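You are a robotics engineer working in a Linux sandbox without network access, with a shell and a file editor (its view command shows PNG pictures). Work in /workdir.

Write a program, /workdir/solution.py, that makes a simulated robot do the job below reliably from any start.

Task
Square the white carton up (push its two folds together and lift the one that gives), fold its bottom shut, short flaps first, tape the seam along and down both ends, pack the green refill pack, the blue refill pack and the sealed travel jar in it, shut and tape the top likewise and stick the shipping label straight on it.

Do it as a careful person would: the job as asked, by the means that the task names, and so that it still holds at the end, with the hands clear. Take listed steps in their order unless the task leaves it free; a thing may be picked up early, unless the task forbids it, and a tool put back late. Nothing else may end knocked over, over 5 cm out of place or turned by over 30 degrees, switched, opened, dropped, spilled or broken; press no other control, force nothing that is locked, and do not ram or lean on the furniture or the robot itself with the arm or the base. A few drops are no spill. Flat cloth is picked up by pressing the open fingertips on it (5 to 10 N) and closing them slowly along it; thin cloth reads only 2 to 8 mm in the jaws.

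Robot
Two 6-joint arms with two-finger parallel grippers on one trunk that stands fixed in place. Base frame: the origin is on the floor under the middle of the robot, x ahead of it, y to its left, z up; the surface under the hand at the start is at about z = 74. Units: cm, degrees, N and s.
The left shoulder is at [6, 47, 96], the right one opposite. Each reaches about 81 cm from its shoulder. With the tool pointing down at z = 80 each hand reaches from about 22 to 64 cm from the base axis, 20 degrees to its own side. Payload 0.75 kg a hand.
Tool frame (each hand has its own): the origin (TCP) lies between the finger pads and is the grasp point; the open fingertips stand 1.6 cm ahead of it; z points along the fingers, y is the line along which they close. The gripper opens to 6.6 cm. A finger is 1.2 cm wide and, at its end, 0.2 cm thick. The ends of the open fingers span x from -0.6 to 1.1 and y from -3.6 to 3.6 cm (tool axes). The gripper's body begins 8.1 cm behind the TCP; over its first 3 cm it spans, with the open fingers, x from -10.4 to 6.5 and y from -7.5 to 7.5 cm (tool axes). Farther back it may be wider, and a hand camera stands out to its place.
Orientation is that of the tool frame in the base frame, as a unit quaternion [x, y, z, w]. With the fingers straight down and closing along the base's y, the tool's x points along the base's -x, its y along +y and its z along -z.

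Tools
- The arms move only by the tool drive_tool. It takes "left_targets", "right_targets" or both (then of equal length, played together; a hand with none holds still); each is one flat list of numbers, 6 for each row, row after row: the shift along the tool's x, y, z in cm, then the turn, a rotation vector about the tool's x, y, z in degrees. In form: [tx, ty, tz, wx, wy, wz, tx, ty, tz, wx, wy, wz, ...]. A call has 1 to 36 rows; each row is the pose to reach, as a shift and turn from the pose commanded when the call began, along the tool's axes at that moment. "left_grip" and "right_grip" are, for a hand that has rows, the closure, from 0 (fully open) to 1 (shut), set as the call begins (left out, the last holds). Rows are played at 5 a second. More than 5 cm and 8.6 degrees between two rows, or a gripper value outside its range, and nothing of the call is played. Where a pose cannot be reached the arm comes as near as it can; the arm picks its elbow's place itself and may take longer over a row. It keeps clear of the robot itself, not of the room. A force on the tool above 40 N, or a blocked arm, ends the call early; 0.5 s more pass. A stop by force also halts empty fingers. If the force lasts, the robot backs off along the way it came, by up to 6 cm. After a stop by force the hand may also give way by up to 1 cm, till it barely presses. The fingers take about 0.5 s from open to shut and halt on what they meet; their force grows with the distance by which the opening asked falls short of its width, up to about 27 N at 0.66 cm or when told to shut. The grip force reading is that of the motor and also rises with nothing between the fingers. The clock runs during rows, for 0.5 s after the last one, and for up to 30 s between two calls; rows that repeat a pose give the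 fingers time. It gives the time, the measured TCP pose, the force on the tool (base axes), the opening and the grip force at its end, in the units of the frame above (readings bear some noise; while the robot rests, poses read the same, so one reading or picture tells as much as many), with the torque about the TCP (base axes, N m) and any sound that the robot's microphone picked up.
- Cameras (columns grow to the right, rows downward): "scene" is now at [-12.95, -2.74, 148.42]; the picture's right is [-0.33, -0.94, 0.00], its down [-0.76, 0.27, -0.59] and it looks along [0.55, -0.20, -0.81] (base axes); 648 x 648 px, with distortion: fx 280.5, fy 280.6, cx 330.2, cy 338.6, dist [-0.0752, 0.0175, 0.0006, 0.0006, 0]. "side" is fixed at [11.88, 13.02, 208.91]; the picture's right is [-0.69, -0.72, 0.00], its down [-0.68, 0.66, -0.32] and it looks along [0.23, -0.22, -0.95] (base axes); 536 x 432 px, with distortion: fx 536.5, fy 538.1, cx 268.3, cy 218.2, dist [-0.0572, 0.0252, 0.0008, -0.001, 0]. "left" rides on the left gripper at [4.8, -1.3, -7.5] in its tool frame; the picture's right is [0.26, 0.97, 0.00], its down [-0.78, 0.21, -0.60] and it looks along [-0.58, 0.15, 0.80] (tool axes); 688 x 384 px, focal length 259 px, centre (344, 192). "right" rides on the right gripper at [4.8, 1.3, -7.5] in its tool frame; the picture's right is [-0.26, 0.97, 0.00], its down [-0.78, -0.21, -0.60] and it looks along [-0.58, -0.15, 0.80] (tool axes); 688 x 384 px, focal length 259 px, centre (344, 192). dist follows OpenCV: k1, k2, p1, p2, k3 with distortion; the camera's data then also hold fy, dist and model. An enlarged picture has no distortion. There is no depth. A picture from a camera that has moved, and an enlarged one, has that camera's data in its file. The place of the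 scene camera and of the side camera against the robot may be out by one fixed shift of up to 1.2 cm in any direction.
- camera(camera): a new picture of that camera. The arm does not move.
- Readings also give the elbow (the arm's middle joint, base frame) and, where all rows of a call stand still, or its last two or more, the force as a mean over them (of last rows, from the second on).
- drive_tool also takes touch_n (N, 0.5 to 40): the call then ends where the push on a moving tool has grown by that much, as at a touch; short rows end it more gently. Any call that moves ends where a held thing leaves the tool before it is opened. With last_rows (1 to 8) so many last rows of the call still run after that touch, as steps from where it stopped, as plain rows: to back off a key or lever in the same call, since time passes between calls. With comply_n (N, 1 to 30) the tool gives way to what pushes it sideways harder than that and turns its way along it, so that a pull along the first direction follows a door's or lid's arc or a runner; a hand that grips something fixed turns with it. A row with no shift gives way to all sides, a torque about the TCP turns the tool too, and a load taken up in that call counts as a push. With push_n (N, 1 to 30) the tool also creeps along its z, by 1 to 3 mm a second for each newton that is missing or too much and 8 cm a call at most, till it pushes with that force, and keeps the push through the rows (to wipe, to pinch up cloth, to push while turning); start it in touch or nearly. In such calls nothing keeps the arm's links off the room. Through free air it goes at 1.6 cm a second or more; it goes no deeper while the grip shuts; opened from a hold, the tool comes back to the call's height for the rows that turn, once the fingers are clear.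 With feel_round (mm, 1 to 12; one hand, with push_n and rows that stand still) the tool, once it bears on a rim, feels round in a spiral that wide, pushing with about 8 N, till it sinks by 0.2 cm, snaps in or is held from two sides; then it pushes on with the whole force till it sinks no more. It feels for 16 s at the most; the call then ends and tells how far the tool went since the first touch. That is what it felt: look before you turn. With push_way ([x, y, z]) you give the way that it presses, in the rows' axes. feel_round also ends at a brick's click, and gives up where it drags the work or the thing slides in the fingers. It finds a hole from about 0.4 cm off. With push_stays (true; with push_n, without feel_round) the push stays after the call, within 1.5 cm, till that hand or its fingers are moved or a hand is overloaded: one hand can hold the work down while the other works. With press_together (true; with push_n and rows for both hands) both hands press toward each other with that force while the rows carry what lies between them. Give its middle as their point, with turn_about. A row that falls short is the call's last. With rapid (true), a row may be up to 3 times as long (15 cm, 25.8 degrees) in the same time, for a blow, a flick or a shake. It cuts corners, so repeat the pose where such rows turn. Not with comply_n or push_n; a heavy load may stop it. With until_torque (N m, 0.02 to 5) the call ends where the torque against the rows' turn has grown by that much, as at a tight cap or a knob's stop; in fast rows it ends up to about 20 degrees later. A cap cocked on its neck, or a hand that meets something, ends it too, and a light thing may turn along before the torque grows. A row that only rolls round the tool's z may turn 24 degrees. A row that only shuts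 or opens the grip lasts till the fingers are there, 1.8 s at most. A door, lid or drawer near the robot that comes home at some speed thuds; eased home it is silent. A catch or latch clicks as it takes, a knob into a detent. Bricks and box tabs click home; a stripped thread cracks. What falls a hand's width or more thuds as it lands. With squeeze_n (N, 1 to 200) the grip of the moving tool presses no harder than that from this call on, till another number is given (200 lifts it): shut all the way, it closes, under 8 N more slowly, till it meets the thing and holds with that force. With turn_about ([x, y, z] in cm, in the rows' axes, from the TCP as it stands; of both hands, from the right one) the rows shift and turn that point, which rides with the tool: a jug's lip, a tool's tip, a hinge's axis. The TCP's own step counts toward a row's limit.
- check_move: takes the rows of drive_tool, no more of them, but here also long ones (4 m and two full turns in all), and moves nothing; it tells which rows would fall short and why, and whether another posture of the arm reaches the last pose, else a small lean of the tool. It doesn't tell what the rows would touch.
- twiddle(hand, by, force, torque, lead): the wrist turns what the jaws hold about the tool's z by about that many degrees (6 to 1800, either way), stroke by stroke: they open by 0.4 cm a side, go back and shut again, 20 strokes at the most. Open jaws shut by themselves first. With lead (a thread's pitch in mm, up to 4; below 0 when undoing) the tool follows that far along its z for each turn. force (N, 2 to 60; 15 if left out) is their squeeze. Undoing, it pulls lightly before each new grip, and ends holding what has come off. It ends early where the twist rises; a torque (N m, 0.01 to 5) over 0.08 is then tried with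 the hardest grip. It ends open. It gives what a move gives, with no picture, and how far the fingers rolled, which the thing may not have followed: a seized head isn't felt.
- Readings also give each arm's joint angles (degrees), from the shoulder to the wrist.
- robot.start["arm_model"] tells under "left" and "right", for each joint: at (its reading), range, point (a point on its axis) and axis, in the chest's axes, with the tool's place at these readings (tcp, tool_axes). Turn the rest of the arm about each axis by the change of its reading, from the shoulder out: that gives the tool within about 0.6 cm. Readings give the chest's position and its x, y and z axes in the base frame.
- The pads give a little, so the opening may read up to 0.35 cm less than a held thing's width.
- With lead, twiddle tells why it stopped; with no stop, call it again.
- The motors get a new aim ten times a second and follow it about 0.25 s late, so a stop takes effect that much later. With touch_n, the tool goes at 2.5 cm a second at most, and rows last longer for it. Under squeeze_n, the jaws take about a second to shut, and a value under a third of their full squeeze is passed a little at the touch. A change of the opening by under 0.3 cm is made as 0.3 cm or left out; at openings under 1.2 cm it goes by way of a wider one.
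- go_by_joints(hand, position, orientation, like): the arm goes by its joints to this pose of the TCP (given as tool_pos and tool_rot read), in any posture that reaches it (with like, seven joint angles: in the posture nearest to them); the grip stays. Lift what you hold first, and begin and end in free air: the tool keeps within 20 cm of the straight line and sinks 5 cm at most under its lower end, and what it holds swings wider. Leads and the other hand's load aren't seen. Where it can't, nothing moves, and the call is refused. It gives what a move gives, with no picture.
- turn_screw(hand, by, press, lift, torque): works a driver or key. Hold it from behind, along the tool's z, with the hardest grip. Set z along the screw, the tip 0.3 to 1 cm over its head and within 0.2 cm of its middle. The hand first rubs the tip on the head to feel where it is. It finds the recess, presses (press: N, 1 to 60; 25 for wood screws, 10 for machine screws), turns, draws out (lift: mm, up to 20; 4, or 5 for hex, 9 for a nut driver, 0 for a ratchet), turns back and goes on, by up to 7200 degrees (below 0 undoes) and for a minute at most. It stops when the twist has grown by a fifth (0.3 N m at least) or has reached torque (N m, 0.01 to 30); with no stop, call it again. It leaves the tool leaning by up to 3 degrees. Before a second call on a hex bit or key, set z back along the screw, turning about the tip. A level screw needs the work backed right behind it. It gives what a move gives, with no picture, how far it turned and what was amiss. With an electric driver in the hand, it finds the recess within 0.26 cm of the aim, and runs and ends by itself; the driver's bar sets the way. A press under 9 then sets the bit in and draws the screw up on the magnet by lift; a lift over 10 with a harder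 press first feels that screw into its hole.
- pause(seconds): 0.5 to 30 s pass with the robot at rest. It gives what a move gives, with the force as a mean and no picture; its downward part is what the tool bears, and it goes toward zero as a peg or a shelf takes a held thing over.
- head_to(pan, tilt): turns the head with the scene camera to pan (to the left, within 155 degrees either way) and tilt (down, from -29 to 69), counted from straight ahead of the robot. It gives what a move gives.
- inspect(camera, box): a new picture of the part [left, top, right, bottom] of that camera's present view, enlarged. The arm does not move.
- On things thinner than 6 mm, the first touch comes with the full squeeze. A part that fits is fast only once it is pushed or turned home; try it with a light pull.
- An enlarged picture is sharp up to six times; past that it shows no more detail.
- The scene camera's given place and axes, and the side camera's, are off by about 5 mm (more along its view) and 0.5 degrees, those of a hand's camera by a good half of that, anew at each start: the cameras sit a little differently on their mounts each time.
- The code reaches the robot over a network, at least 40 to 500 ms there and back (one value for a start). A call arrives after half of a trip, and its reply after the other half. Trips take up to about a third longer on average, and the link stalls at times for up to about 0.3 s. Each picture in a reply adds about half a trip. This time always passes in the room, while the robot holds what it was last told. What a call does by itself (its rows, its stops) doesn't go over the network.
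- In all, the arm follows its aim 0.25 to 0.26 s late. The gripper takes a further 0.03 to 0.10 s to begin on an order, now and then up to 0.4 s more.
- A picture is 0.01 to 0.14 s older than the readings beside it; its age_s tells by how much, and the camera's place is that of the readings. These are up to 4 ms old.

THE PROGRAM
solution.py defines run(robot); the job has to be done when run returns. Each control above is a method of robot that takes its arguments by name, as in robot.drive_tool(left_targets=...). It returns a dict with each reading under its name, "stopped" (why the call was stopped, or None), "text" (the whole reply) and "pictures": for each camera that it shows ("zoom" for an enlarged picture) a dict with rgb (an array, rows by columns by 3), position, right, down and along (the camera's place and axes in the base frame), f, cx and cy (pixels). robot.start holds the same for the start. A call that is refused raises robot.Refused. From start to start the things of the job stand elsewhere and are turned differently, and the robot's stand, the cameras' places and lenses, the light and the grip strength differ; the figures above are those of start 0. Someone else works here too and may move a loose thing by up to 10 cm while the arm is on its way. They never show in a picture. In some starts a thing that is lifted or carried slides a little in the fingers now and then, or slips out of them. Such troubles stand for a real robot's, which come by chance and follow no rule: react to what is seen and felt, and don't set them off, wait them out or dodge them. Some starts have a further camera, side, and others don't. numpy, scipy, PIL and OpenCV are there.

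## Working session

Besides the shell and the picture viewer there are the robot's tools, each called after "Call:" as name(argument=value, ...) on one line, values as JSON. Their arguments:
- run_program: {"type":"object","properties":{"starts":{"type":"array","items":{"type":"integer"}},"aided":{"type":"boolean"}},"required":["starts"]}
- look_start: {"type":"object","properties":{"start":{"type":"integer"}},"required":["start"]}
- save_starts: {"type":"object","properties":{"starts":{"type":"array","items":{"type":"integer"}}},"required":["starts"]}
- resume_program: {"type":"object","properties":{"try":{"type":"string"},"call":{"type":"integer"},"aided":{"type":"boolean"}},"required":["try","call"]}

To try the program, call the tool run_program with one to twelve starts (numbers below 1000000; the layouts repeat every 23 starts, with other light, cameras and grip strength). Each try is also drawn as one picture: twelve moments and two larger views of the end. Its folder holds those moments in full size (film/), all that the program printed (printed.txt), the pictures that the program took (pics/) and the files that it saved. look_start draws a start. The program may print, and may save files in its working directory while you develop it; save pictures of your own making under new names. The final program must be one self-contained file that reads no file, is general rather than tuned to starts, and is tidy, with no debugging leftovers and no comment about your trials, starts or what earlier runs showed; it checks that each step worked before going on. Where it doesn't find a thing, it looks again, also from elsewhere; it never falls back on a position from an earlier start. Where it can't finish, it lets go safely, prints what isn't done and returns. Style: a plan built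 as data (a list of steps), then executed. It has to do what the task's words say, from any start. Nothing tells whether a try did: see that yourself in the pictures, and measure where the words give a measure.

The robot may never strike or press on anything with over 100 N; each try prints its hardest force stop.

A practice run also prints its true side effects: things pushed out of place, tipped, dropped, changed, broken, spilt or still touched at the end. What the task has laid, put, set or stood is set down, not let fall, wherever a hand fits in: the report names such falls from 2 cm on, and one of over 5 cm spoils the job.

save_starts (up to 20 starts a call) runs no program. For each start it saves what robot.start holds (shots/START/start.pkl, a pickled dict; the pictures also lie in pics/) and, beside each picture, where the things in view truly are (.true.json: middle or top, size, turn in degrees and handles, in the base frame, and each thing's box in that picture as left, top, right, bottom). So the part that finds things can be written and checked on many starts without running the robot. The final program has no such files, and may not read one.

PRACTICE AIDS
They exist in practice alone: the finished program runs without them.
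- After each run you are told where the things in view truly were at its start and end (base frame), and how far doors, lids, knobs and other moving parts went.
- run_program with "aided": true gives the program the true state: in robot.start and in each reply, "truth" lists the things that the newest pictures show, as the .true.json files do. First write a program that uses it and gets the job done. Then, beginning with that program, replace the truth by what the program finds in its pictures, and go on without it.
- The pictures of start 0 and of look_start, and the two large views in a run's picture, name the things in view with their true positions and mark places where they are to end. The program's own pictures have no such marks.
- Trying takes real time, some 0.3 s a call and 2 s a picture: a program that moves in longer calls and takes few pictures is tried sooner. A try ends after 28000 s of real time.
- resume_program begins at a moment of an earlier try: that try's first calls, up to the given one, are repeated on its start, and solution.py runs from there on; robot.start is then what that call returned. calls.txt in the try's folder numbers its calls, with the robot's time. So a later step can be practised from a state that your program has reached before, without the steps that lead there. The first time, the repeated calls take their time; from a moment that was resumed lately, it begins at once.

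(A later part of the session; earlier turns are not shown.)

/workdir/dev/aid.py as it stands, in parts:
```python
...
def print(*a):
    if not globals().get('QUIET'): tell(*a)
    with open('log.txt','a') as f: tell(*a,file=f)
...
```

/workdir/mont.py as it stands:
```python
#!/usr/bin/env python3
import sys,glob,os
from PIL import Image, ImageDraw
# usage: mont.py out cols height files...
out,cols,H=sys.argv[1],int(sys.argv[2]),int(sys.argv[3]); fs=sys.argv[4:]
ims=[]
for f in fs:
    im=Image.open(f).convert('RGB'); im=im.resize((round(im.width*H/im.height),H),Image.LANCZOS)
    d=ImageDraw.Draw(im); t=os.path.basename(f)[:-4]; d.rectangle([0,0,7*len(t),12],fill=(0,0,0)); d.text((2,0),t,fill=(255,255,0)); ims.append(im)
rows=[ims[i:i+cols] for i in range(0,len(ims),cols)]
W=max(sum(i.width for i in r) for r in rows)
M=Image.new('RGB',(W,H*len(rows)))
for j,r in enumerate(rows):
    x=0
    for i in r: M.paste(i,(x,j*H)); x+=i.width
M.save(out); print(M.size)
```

View /workdir/tmp/m.png

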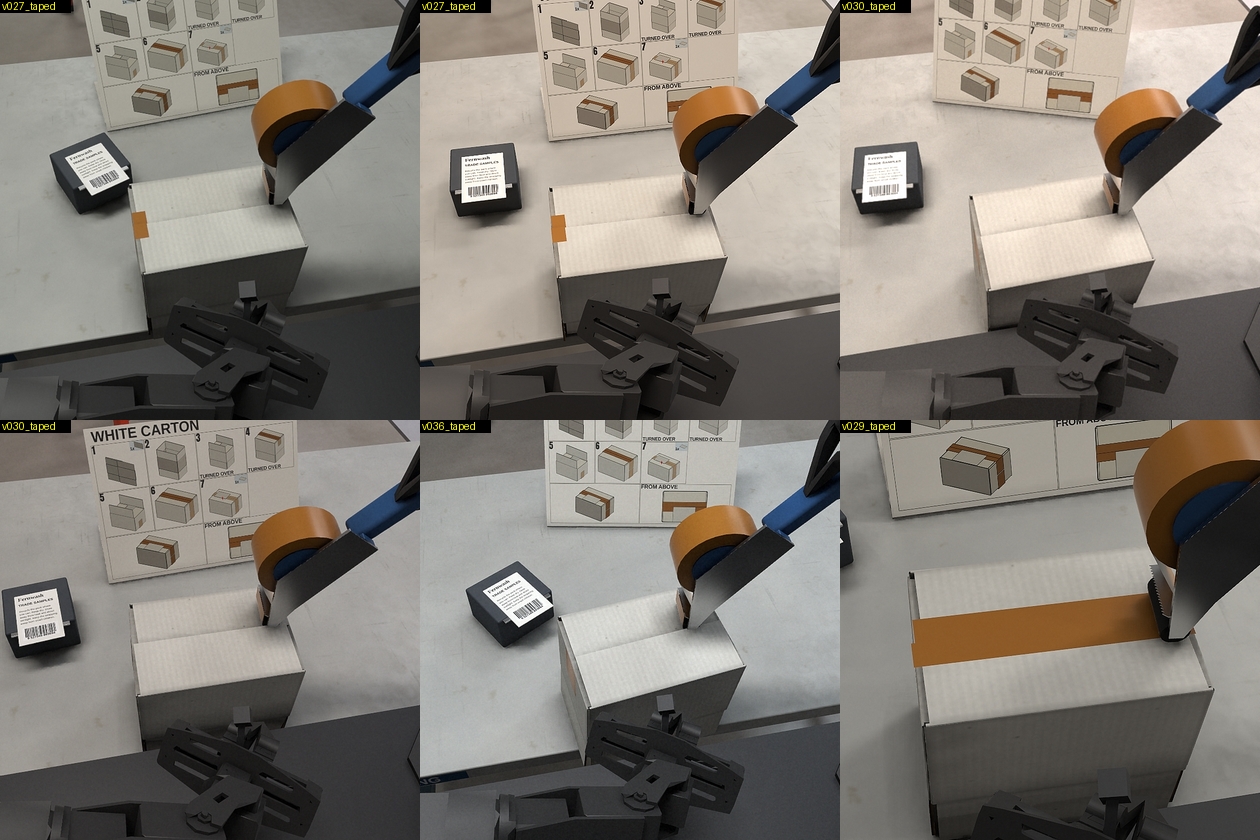

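```bash
cd /workdir; for s in 1058 1061 1063; do echo == $s; sed -n '/^#8 /,/^#11 /p' runs/132_start$s/log.txt | sed 's/drive_tool//; s/heard during the move://; s/ || box/ |/' | cut -c1-175; done
```

```text
== 1058
#8 take_gun done: call 201 t=475 cpu 2 margin 0.8 rss 360
   v22 held q 0.84 err [-0.   0.7 -0. ] grip [-23.    3.8   0.1] pitch 13 off -0.3 2.0 | roller [20.4  5.3  4.2] lean 34 tilt 11.1 yaw 4.9
   v23 held q 0.86 err [ 0.1  0.8 -0.1] grip [-23.2   3.8   0.2] pitch 13 off -0.8 -0.2 | roller [-14.2  -1.3  -3.9] lean 16 tilt -1.1 yaw 1.2
#9 reach_wall done: call 209 t=492 cpu 2 margin 0.8 rss 360
   [212 ]  ['heard: rip']
   [216 ]  ['heard: rip']
   [217 ]  ['heard: rip']
   [219 ]  ['heard: rip']
   v24 held q 0.82 err [ 0.3  0.9 -0.2] grip [-23.9   3.9   0.2] pitch 12 off 1.8 0.7 | roller [-8.4  0.7  1.4] lean 20 tilt -0.1 yaw 0.3
#10 tape_left_wall done: call 221 t=512 cpu 1 margin 0.8 rss 360
   v25 held q 0.83 err [0.  0.5 0. ] grip [-24.    3.8   0.2] pitch 12 off 1.0 1.5 | roller [-8.2  0.9  1.2] lean 21 tilt 0.9 yaw -0.2
   [229 ]  ['heard: snap']
   v26 held q 0.86 err [-0.   0.6  0.3] grip [-24.    4.    0.2] pitch 8 off 6.7 1.4 | roller [-0.4  1.2  1.1] lean 34 tilt 4.0 yaw 0.2
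10.2 fk [10.2  0.   1.2] [-24.    4.    0.2] pitch 3 off 7.0 1.2 | roller [10.1  1.5  1.1] lean 35 t 5.1 y 3.3 | [ 0.4 -0.9 -0.3] y2 t2 bbf=91 fbf=88 1.43
#11 tape_top done: call 237 t=541 cpu 2 margin 0.8 rss 360
== 1061
#8 take_gun done: call 219 t=476 cpu 2 margin 1.3 rss 360
   v24 held q 0.82 err [-0.  -0.1 -0. ] grip [-23.1   3.8  -0.9] pitch 16 off 0.0 -0.5 | roller [20.4  5.   4.4] lean 33 tilt 7.0 yaw 5.1
   v25 held q 0.83 err [ 0.1 -0.  -0.3] grip [-22.6   3.9  -1.1] pitch 16 off 0.2 -1.7 | roller [-14.2  -0.2  -3.2] lean 17 tilt -1.0 yaw 0.8
#9 reach_wall done: call 227 t=492 cpu 2 margin 1.3 rss 360
   [231 ]  ['heard: rip']
   [232 ]  ['heard: rip']
   [234 ]  ['heard: rip']
   [235 ]  ['heard: rip']
   v26 held q 0.83 err [ 0.1 -0.2 -0.3] grip [-22.8   4.1  -1.1] pitch 14 off 5.6 0.5 | roller [-10.    1.6   1.4] lean 24 tilt 1.9 yaw -0.5
   v27 held q 0.84 err [ 0.1 -0.1 -0.3] grip [-22.8   4.   -1. ] pitch 12 off 2.9 1.2 | roller [-8.8  1.7  1.4] lean 21 tilt 4.1 yaw -0.7
#10 tape_left_wall done: call 241 t=513 cpu 2 margin 1.3 rss 360
   v28 held q 0.85 err [-0.1 -0.2 -0.2] grip [-22.9   4.   -1.1] pitch 12 off 2.0 0.7 | roller [-8.3  1.9  1.4] lean 22 tilt 5.0 yaw 0.1
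   [249 ]  ['heard: snap']
   v29 held q 0.85 err [-0.1  0.1 -0.2] grip [-22.9   4.   -0.8] pitch 8 off 5.9 0.0 | roller [0.7 1.8 1.3] lean 33 tilt 4.9 yaw 3.7
10.2 fk [10.2  0.1  0.9] [-22.9   3.9  -0.7] pitch 7 off 6.3 -0.7 | roller [10.1  0.1  1.1] lean 35 t 2.0 y 1.6 | [ 0.6 -2.5 -0.1] y2 t1 bbf=91 fbf=83 1.81
#11 tape_top done: call 256 t=538 cpu 2 margin 1.3 rss 360
== 1063
#8 take_gun done: call 212 t=502 cpu 2 margin 1.2 rss 365
   v23 held q 0.83 err [-0.3  0.2 -0. ] grip [-23.8   3.8   0.2] pitch 19 off -0.2 0.2 | roller [20.1  2.6  3.4] lean 33 tilt 5.0 yaw 2.4
   v24 held q 0.89 err [0.1 0.3 0.1] grip [-24.2   3.7   0. ] pitch 20 off -1.3 -1.2 | roller [-13.8  -0.7  -4.2] lean 14 tilt -0.9 yaw 1.3
#9 reach_wall done: call 220 t=518 cpu 2 margin 1.2 rss 365
   [227 ]  ['heard: rip']
   [229 ]  ['heard: rip']
   v25 held q 0.82 err [ 0.   0.3 -0.1] grip [-24.4   3.8  -0. ] pitch 19 off 5.8 1.0 | roller [-10.8   0.3   1.2] lean 24 tilt -0.8 yaw -0.8
   v26 held q 0.84 err [ 0.3  0.3 -0.2] grip [-24.5   3.7   0. ] pitch 20 off 1.0 -1.7 | roller [-8.5 -0.   1.6] lean 19 tilt -2.1 yaw 1.6
   [234 ]  ['heard: rip']
#10 tape_left_wall done: call 234 t=540 cpu 2 margin 1.2 rss 365
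   v27 held q 0.82 err [ 0.2  0.1 -0.1] grip [-24.5   3.7  -0.1] pitch 20 off 0.8 -0.7 | roller [-8.4  0.3  1.4] lean 21 tilt -1.0 yaw 0.8
   [238 ]  ['heard: rip']
   [239 ]  ['heard: rip']
   [241 ]  ['heard: rip']
   [242 ]  ['heard: rip']
   v28 held q 0.87 err [0.1 0.2 0. ] grip [-24.3   3.8   0.1] pitch 19 off 6.8 0.5 | roller [-0.6  0.4  1.4] lean 35 tilt 1.0 yaw -0.4
   [245 ]  ['heard: rip']
   [246 ]  ['heard: rip']
   [247 ]  ['heard: rip']
   [248 ]  ['heard: rip']
   [249 ]  ['heard: rip']
10.2 fk [10.1  0.1  1.3] [-24.3   3.9   0.1] pitch 19 off 7.1 0.7 | roller [10.  -0.1  1.3] lean 36 t 0.1 y 3.7 | [ 0.1  0.3 -0. ] y1 t0 bbf=90 fbf=90 1.6
#11 tape_top done: call 250 t=569 cpu 2 margin 1.2 rss 365
```

```bash
cd /workdir; for s in 1060 1063 1065 1067; do echo == $s; sed -n '/^#9 /,/^#14 /p;/^#23 /,/^#28 /p' runs/132_start$s/log.txt | python3 -c "
import sys,re
o=''
for l in sys.stdin:
    if l.startswith('#'): o+=' '+l.split()[0]+('\n' if l.split()[0] in('#14','#28') else '')
    elif 'heard' in l: o+=' '+''.join(w[0] for w in re.findall('rip|snap|thud|click',l))
    elif ' held ' in l:
        m=re.search(r'pitch (\S+).*roller \[(.*?)\].*yaw (\S+)',l); o+=' (p%s %s y%s)'%(m[1],','.join(m[2].split()),m[3])
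    elif 'taped' in l: o+=' '+re.search(r'q (\S+ [.#]+)',l)[1]+' box'+','.join(re.search(r'box \[(.*?)\]',l)[1].split()) if 'box' in l else ' T'
    elif 'F' in l: o+=' F'
print(o)"; done
```

```text
== 1060
 #9 r r r r (p11 -11.2,-0.4,1.2 y-0.4) (p13 -9.6,-0.9,1.7 y0.4) #10 (p13 -9.4,-0.7,1.4 y0.0) r r r r r r (p13 0.7,-0.2,1.3 y1.0) r r r r r #11 0.67 ###################.. box-0.1,-0.3,-0. (p13 12.3,-1.4,1. y-1.7) (p13 13.9,-0.8,-1.3 y-1.8) r (p12 13.5,0.2,-3.2 y1.3) r r s #12 (p12 18.7,-0.9,-0.7 y-1.2) #13 T #14
 #23 r r r r (p14 -10.7,-0.1,1.1 y-1.3) (p13 -10.4,-0.3,1.4 y-1.3) (p13 -10.,-0.3,1.7 y-1.0) (p13 -8.,-0.1,1.7 y-1.1) r #24 (p14 -8.4,0.2,1.4 y-1.1) r r r r (p14 -0.1,-0.3,1.4 y-0.0) r r r r r r #25 0.75 ##################... box-0.3,-0.4,-0. r r (p15 13.2,-1.1,0.1 y-0.3) (p14 13.8,-0.8,-0.8 y-0.6) r (p14 13.1,-0.3,-3.1 y-0.3) r r r s #26 (p13 20.2,-0.5,-0.7 y1.0) #27 T #28

== 1063
 #9 r r (p19 -10.8,0.3,1.2 y-0.8) (p20 -8.5,-0.,1.6 y1.6) r #10 (p20 -8.4,0.3,1.4 y0.8) r r r r (p19 -0.6,0.4,1.4 y-0.4) r r r r r #11 0.65 ###################.. box0.1,-0.,-0. r r (p19 11.9,-0.5,1.2 y1.2) (p19 14.3,-1.,-1.7 y-1.2) r (p18 14.2,0.1,-3.1 y1.7) r r r s #12 (p18 19.8,-0.1,-0.4 y-0.1) #13 T #14
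 #23 r r r r (p19 -10.8,0.5,1.2 y-0.7) (p19 -10.3,0.3,1.5 y-0.4) (p20 -9.6,0.,1.7 y-1.0) (p20 -7.9,0.1,1.8 y-0.2) r #24 (p20 -7.9,0.1,1.4 y0.3) r r r r (p20 -0.1,0.1,1.3 y0.9) r r r r r r #25 0.70 ###################.. box-0.,-0.,-0. (p19 15.,-0.8,-1.1 y1.5) (p20 14.1,-0.5,-0.8 y-0.4) r (p18 13.3,0.9,-2.5 y2.3) r r r s #26 (p18 20.3,-0.,-0.8 y1.3) #27 T #28

== 1065
 #9 r r r (p14 -11.4,-0.3,1.1 y0.1) (p15 -9.2,-0.2,1.6 y-0.9) r #10 (p15 -9.,-0.,1.4 y-0.1) r r r r r (p14 -0.1,-0.1,1.3 y-2.3) r r r r r r #11 0.74 ###################.. box-0.,-0.1,0.1 (p14 12.1,-0.5,1.1 y-0.1) (p14 14.,-0.7,-1.2 y-0.8) r (p13 13.6,-0.2,-3.5 y1.5) r r r s #12 (p12 19.1,-0.5,-0.6 y-0.1) #13 T #14

== 1067
 #9 r r r r (p20 -11.,0.1,1.4 y0.4) r (p23 -8.,-0.4,1.7 y-0.8) #10 (p24 -8.2,-0.5,1.5 y0.2) r r r r (p23 0.3,-0.4,1.3 y0.0) r r r r r #11 0.68 ###################.. box0.4,-0.2,0. r r (p23 12.4,-1.6,1.1 y-1.2) (p25 14.6,-2.,-1.9 y-2.4) r (p26 14.3,-0.1,-2.7 y-0.2) s #12 (p26 19.8,-0.6,-0.4 y-1.0) #13 T #14
```

```bash
cd /workdir; f(){ sed -n "/^#$2 /,\$p" runs/132_start$1/log.txt | sed 's/drive_tool//' | cut -c1-170 | tail -$3; }; f 1066 3 9; f 1065 13 7; f 1067 20 8; f 1060 28 14; f 1063 28 12;  python3 mont.py tmp/m.png 3 420 $(for s in 1066 1065 1067 1060; do ls runs/132_start$s/v*_trouble.png; done) $(ls runs/132_start1063/v*_label.png | tail -1) $(ls runs/132_start1066/v*_lying.png | tail -1)
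```

```text
     handover [ 39.4 -13.3  81.8] 97.2 ('l', array([-12. ,   1.1,   0.1]), array([-1. ,  6.3,  0.4])) ('r', array([ 6.9,  1.3, 13.9]), array([ 1.1, -7.7, 13.4]))
   v14 lying (39.0 -11.5 74.0 y-83) sh 87 q 0.61 true (38.6 -11.9 y-84) z 81.9 sh 86
#4 square_up done: call 150 t=321 cpu 4 margin 1.3 rss 355
   v15 top (32.0 -10.1 93.7 y-89) sh 91 [  5.  -9.   4. -31.] q 0.31 true (36.8 -13.0 y-95) z 92.9 tilt 46 sh 76 bbf=0 fbf=-1 lbf=0 rbf=0
#5 stand_up done: call 160 t=348 cpu 7 margin 1.2 rss 355
   v16 top (32.0 -10.1 93.7 y-89) sh 91 [  5.  -9.   4. -31.] q 0.24 true (46.9 -10.7 y-108) z 81.6 tilt 90 sh 74 btf=0 ftf=0 ltf=1 rtf=0
TROUBLE 5 fold_short_flaps [] Trouble('the carton is not to be seen') [('fold_short_flaps', 1569), ('see_standing', 2053), ('see_standing', 1117)] call 164
   at l tip [ 30.5   5.7 103.4] err [-0.1  0.2 -0.1] F [-5.1  6.4 -2.8] w 6.6 ease 9.5
   at r tip [ 31.1 -27.1 104.7] err [ 0.1  0.  -0. ] F [7.5 7.4 3.3] w 6.6 ease 8.4
   v38 taped (29.8 -12.8 93.7 y-93) q 0.77 ##################### 
   v39 taped (29.8 -12.8 93.7 y-93) q 0.78 #####################  || box [-0.  -0.2 -0. ] y0 t0 bbf=90 fbf=91
   [314 ] row 15 (right hand): F at 48 N (the readings are from after the stop); []
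   v40 top (30.7 2.0 86.3 y-90) sh 90 [0. 0. 0. 0.] q 0.24 
TROUBLE 14 turn_over [] Trouble('the carton is not to be seen') [('turn_over', 1793), ('see_standing', 2053), ('see_standing', 1117)] call 323
   at l tip [ 21.7  52.  106.7] err [ 0.  -0.   0.3] F [0.8 0.4 1.8] w 3.99 ease 6.9
   at r tip [ 21.7 -70.2 106.4] err [ 0.  -0.2  0. ] F [ 3.7 -6.5  4.2] w 3.66 ease 8.3
#20 fold_short_flaps done: call 418 t=996 cpu 7 margin 0.5 rss 372
   v56 top (32.9 -16.1 86.3 y-108) sh 90 [95. 93. -0. 90.] q 0.61 true (32.7 -15.8 y-108) z 86.2 tilt 0 sh 88 btf=1 ftf=90 ltf=97 rtf=97
   v57 top (32.8 -16.2 86.3 y-107) sh 90 [95. 93. 50. 90.] q 0.51 true (32.7 -15.8 y-108) z 86.2 tilt 0 sh 88 btf=48 ftf=90 ltf=97 rtf=97
   v58 top (40.1 -18.0 86.3 y-109) sh 90 [95. 93. 88. 90.] q 0.42 true (32.5 -15.8 y-109) z 86.2 tilt 0 sh 88 btf=88 ftf=90 ltf=98 rtf=97
TROUBLE 20 fold_long_flaps [] Trouble('the long flaps are not shut') [('fold_long_flaps', 1619)] call 439
   at l tip [ 33.3 -21.   87.1] err [ 0.2 -0.8  0.4] F [-1.7  4.7 17.4] w 0.0 ease 3.0
   at r tip [ 21.7 -69.9 105.9] err [ 0.1  0.1 -0.5] F [ 1.8 -1.  -4.8] w 6.58 ease 8.3
   [511 ] row 10 (right hand): F at 40 N (the readings are from after the stop); []
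   v74 taped (34.4 -15.3 86.3 y-110) q 0.74 ##################### 
   v75 taped (34.4 -15.3 86.3 y-110) q 0.80 #####################  || box [-0.2 -0.4 -0. ] y1 t0 btf=90 ftf=90
   v76 taped (34.7 -15.6 86.3 y-110) q 0.76 ##################### 
   v77 taped (34.6 -15.6 86.3 y-110) q 0.78 #####################  || box [-0.3 -0.4 -0. ] y0 t0 btf=90 ftf=90
   v78 taped (35.0 -15.4 86.3 y-110) q 0.74 ##################### 
   v79 taped (35.0 -15.4 86.3 y-110) q 0.79 #####################  || box [-0.3 -0.4 -0. ] y0 t0 btf=90 ftf=90
   [546 ] row 10 (right hand): F at 40 N (the readings are from after the stop); []
   v80 taped (35.5 -15.0 86.3 y-110) q 0.75 ##################### 
   v81 taped (35.5 -15.0 86.3 y-110) q 0.79 #####################  || box [-0.3 -0.5 -0. ] y0 t0 btf=90 ftf=90
   [559 ] row 10 (right hand): F at 40 N (the readings are from after the stop); []
TROUBLE 28 take_label [] Trouble('the label could not be taken') [('take_label', 1915)] call 564
   at l tip [ 21.6  52.1 106.3] err [-0.1  0.1 -0.1] F [ 0.5  1.1 -3.7] w 3.0 ease 7.0
   at r tip [ 21.5 -70.  106.2] err [-0.1 -0.  -0.2] F [ 1.3 -1.  -2.9] w 2.97 ease 8.3
   v70 taped (32.6 -15.7 86.3 y-105) q 0.74 #####################  || box [ 0.1 -0.  -0. ] y-0 t0 btf=90 ftf=90
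   v71 taped (32.8 -17.4 86.3 y-100) q 0.74 ##################### 
#29 take_label done: call 507 t=1190 cpu 15 margin 2.5 rss 377
   v72 taped (32.8 -17.4 86.3 y-100) q 0.69 #####################  || box [ 0.1 -0.1 -0. ] y-0 t0 btf=90 ftf=90
   v73 held label q 0.72 (0.6 -0.3 0.0 y2) true [1.  3.1 6.2] yaw -0.6 tilt 39 z [89.1, 95.6]
   v74 held label q 0.89 (-0.5 -0.5 0.0 y-3) true [0.6 3.1 5.8] yaw -2.6 tilt 40 z [88.6, 95.3]
   v75 held label q 0.87 (-0.3 0.6 0.0 y-0) true [0.7 4.  5.8] yaw -0.6 tilt 39 z [88.7, 95.4]
   [540 ]  ['heard: thud']
   v76 taped (32.8 -17.4 86.3 y-100) q 0.00 .....................  || box [-67.5 -16.6  -0. ] y13 t0 btf=90 ftf=90
TROUBLE 29 stick_label [] Trouble('the taped carton is not to be seen') [('stick_label', 1951), ('_st', 2093), ('see_taped', 1125), ('find', 923)] call 543
   at l tip [ 21.3  51.8 106.3] err [-0.3 -0.2 -0.1] F [-4.3 -1.3 -6.8] w 1.22 ease 7.0
   at r tip [ 21.5 -69.9 106. ] err [-0.1  0.1 -0.4] F [ 1.4 -2.6 -1.9] w 5.58 ease 8.3
(1260, 840)
```

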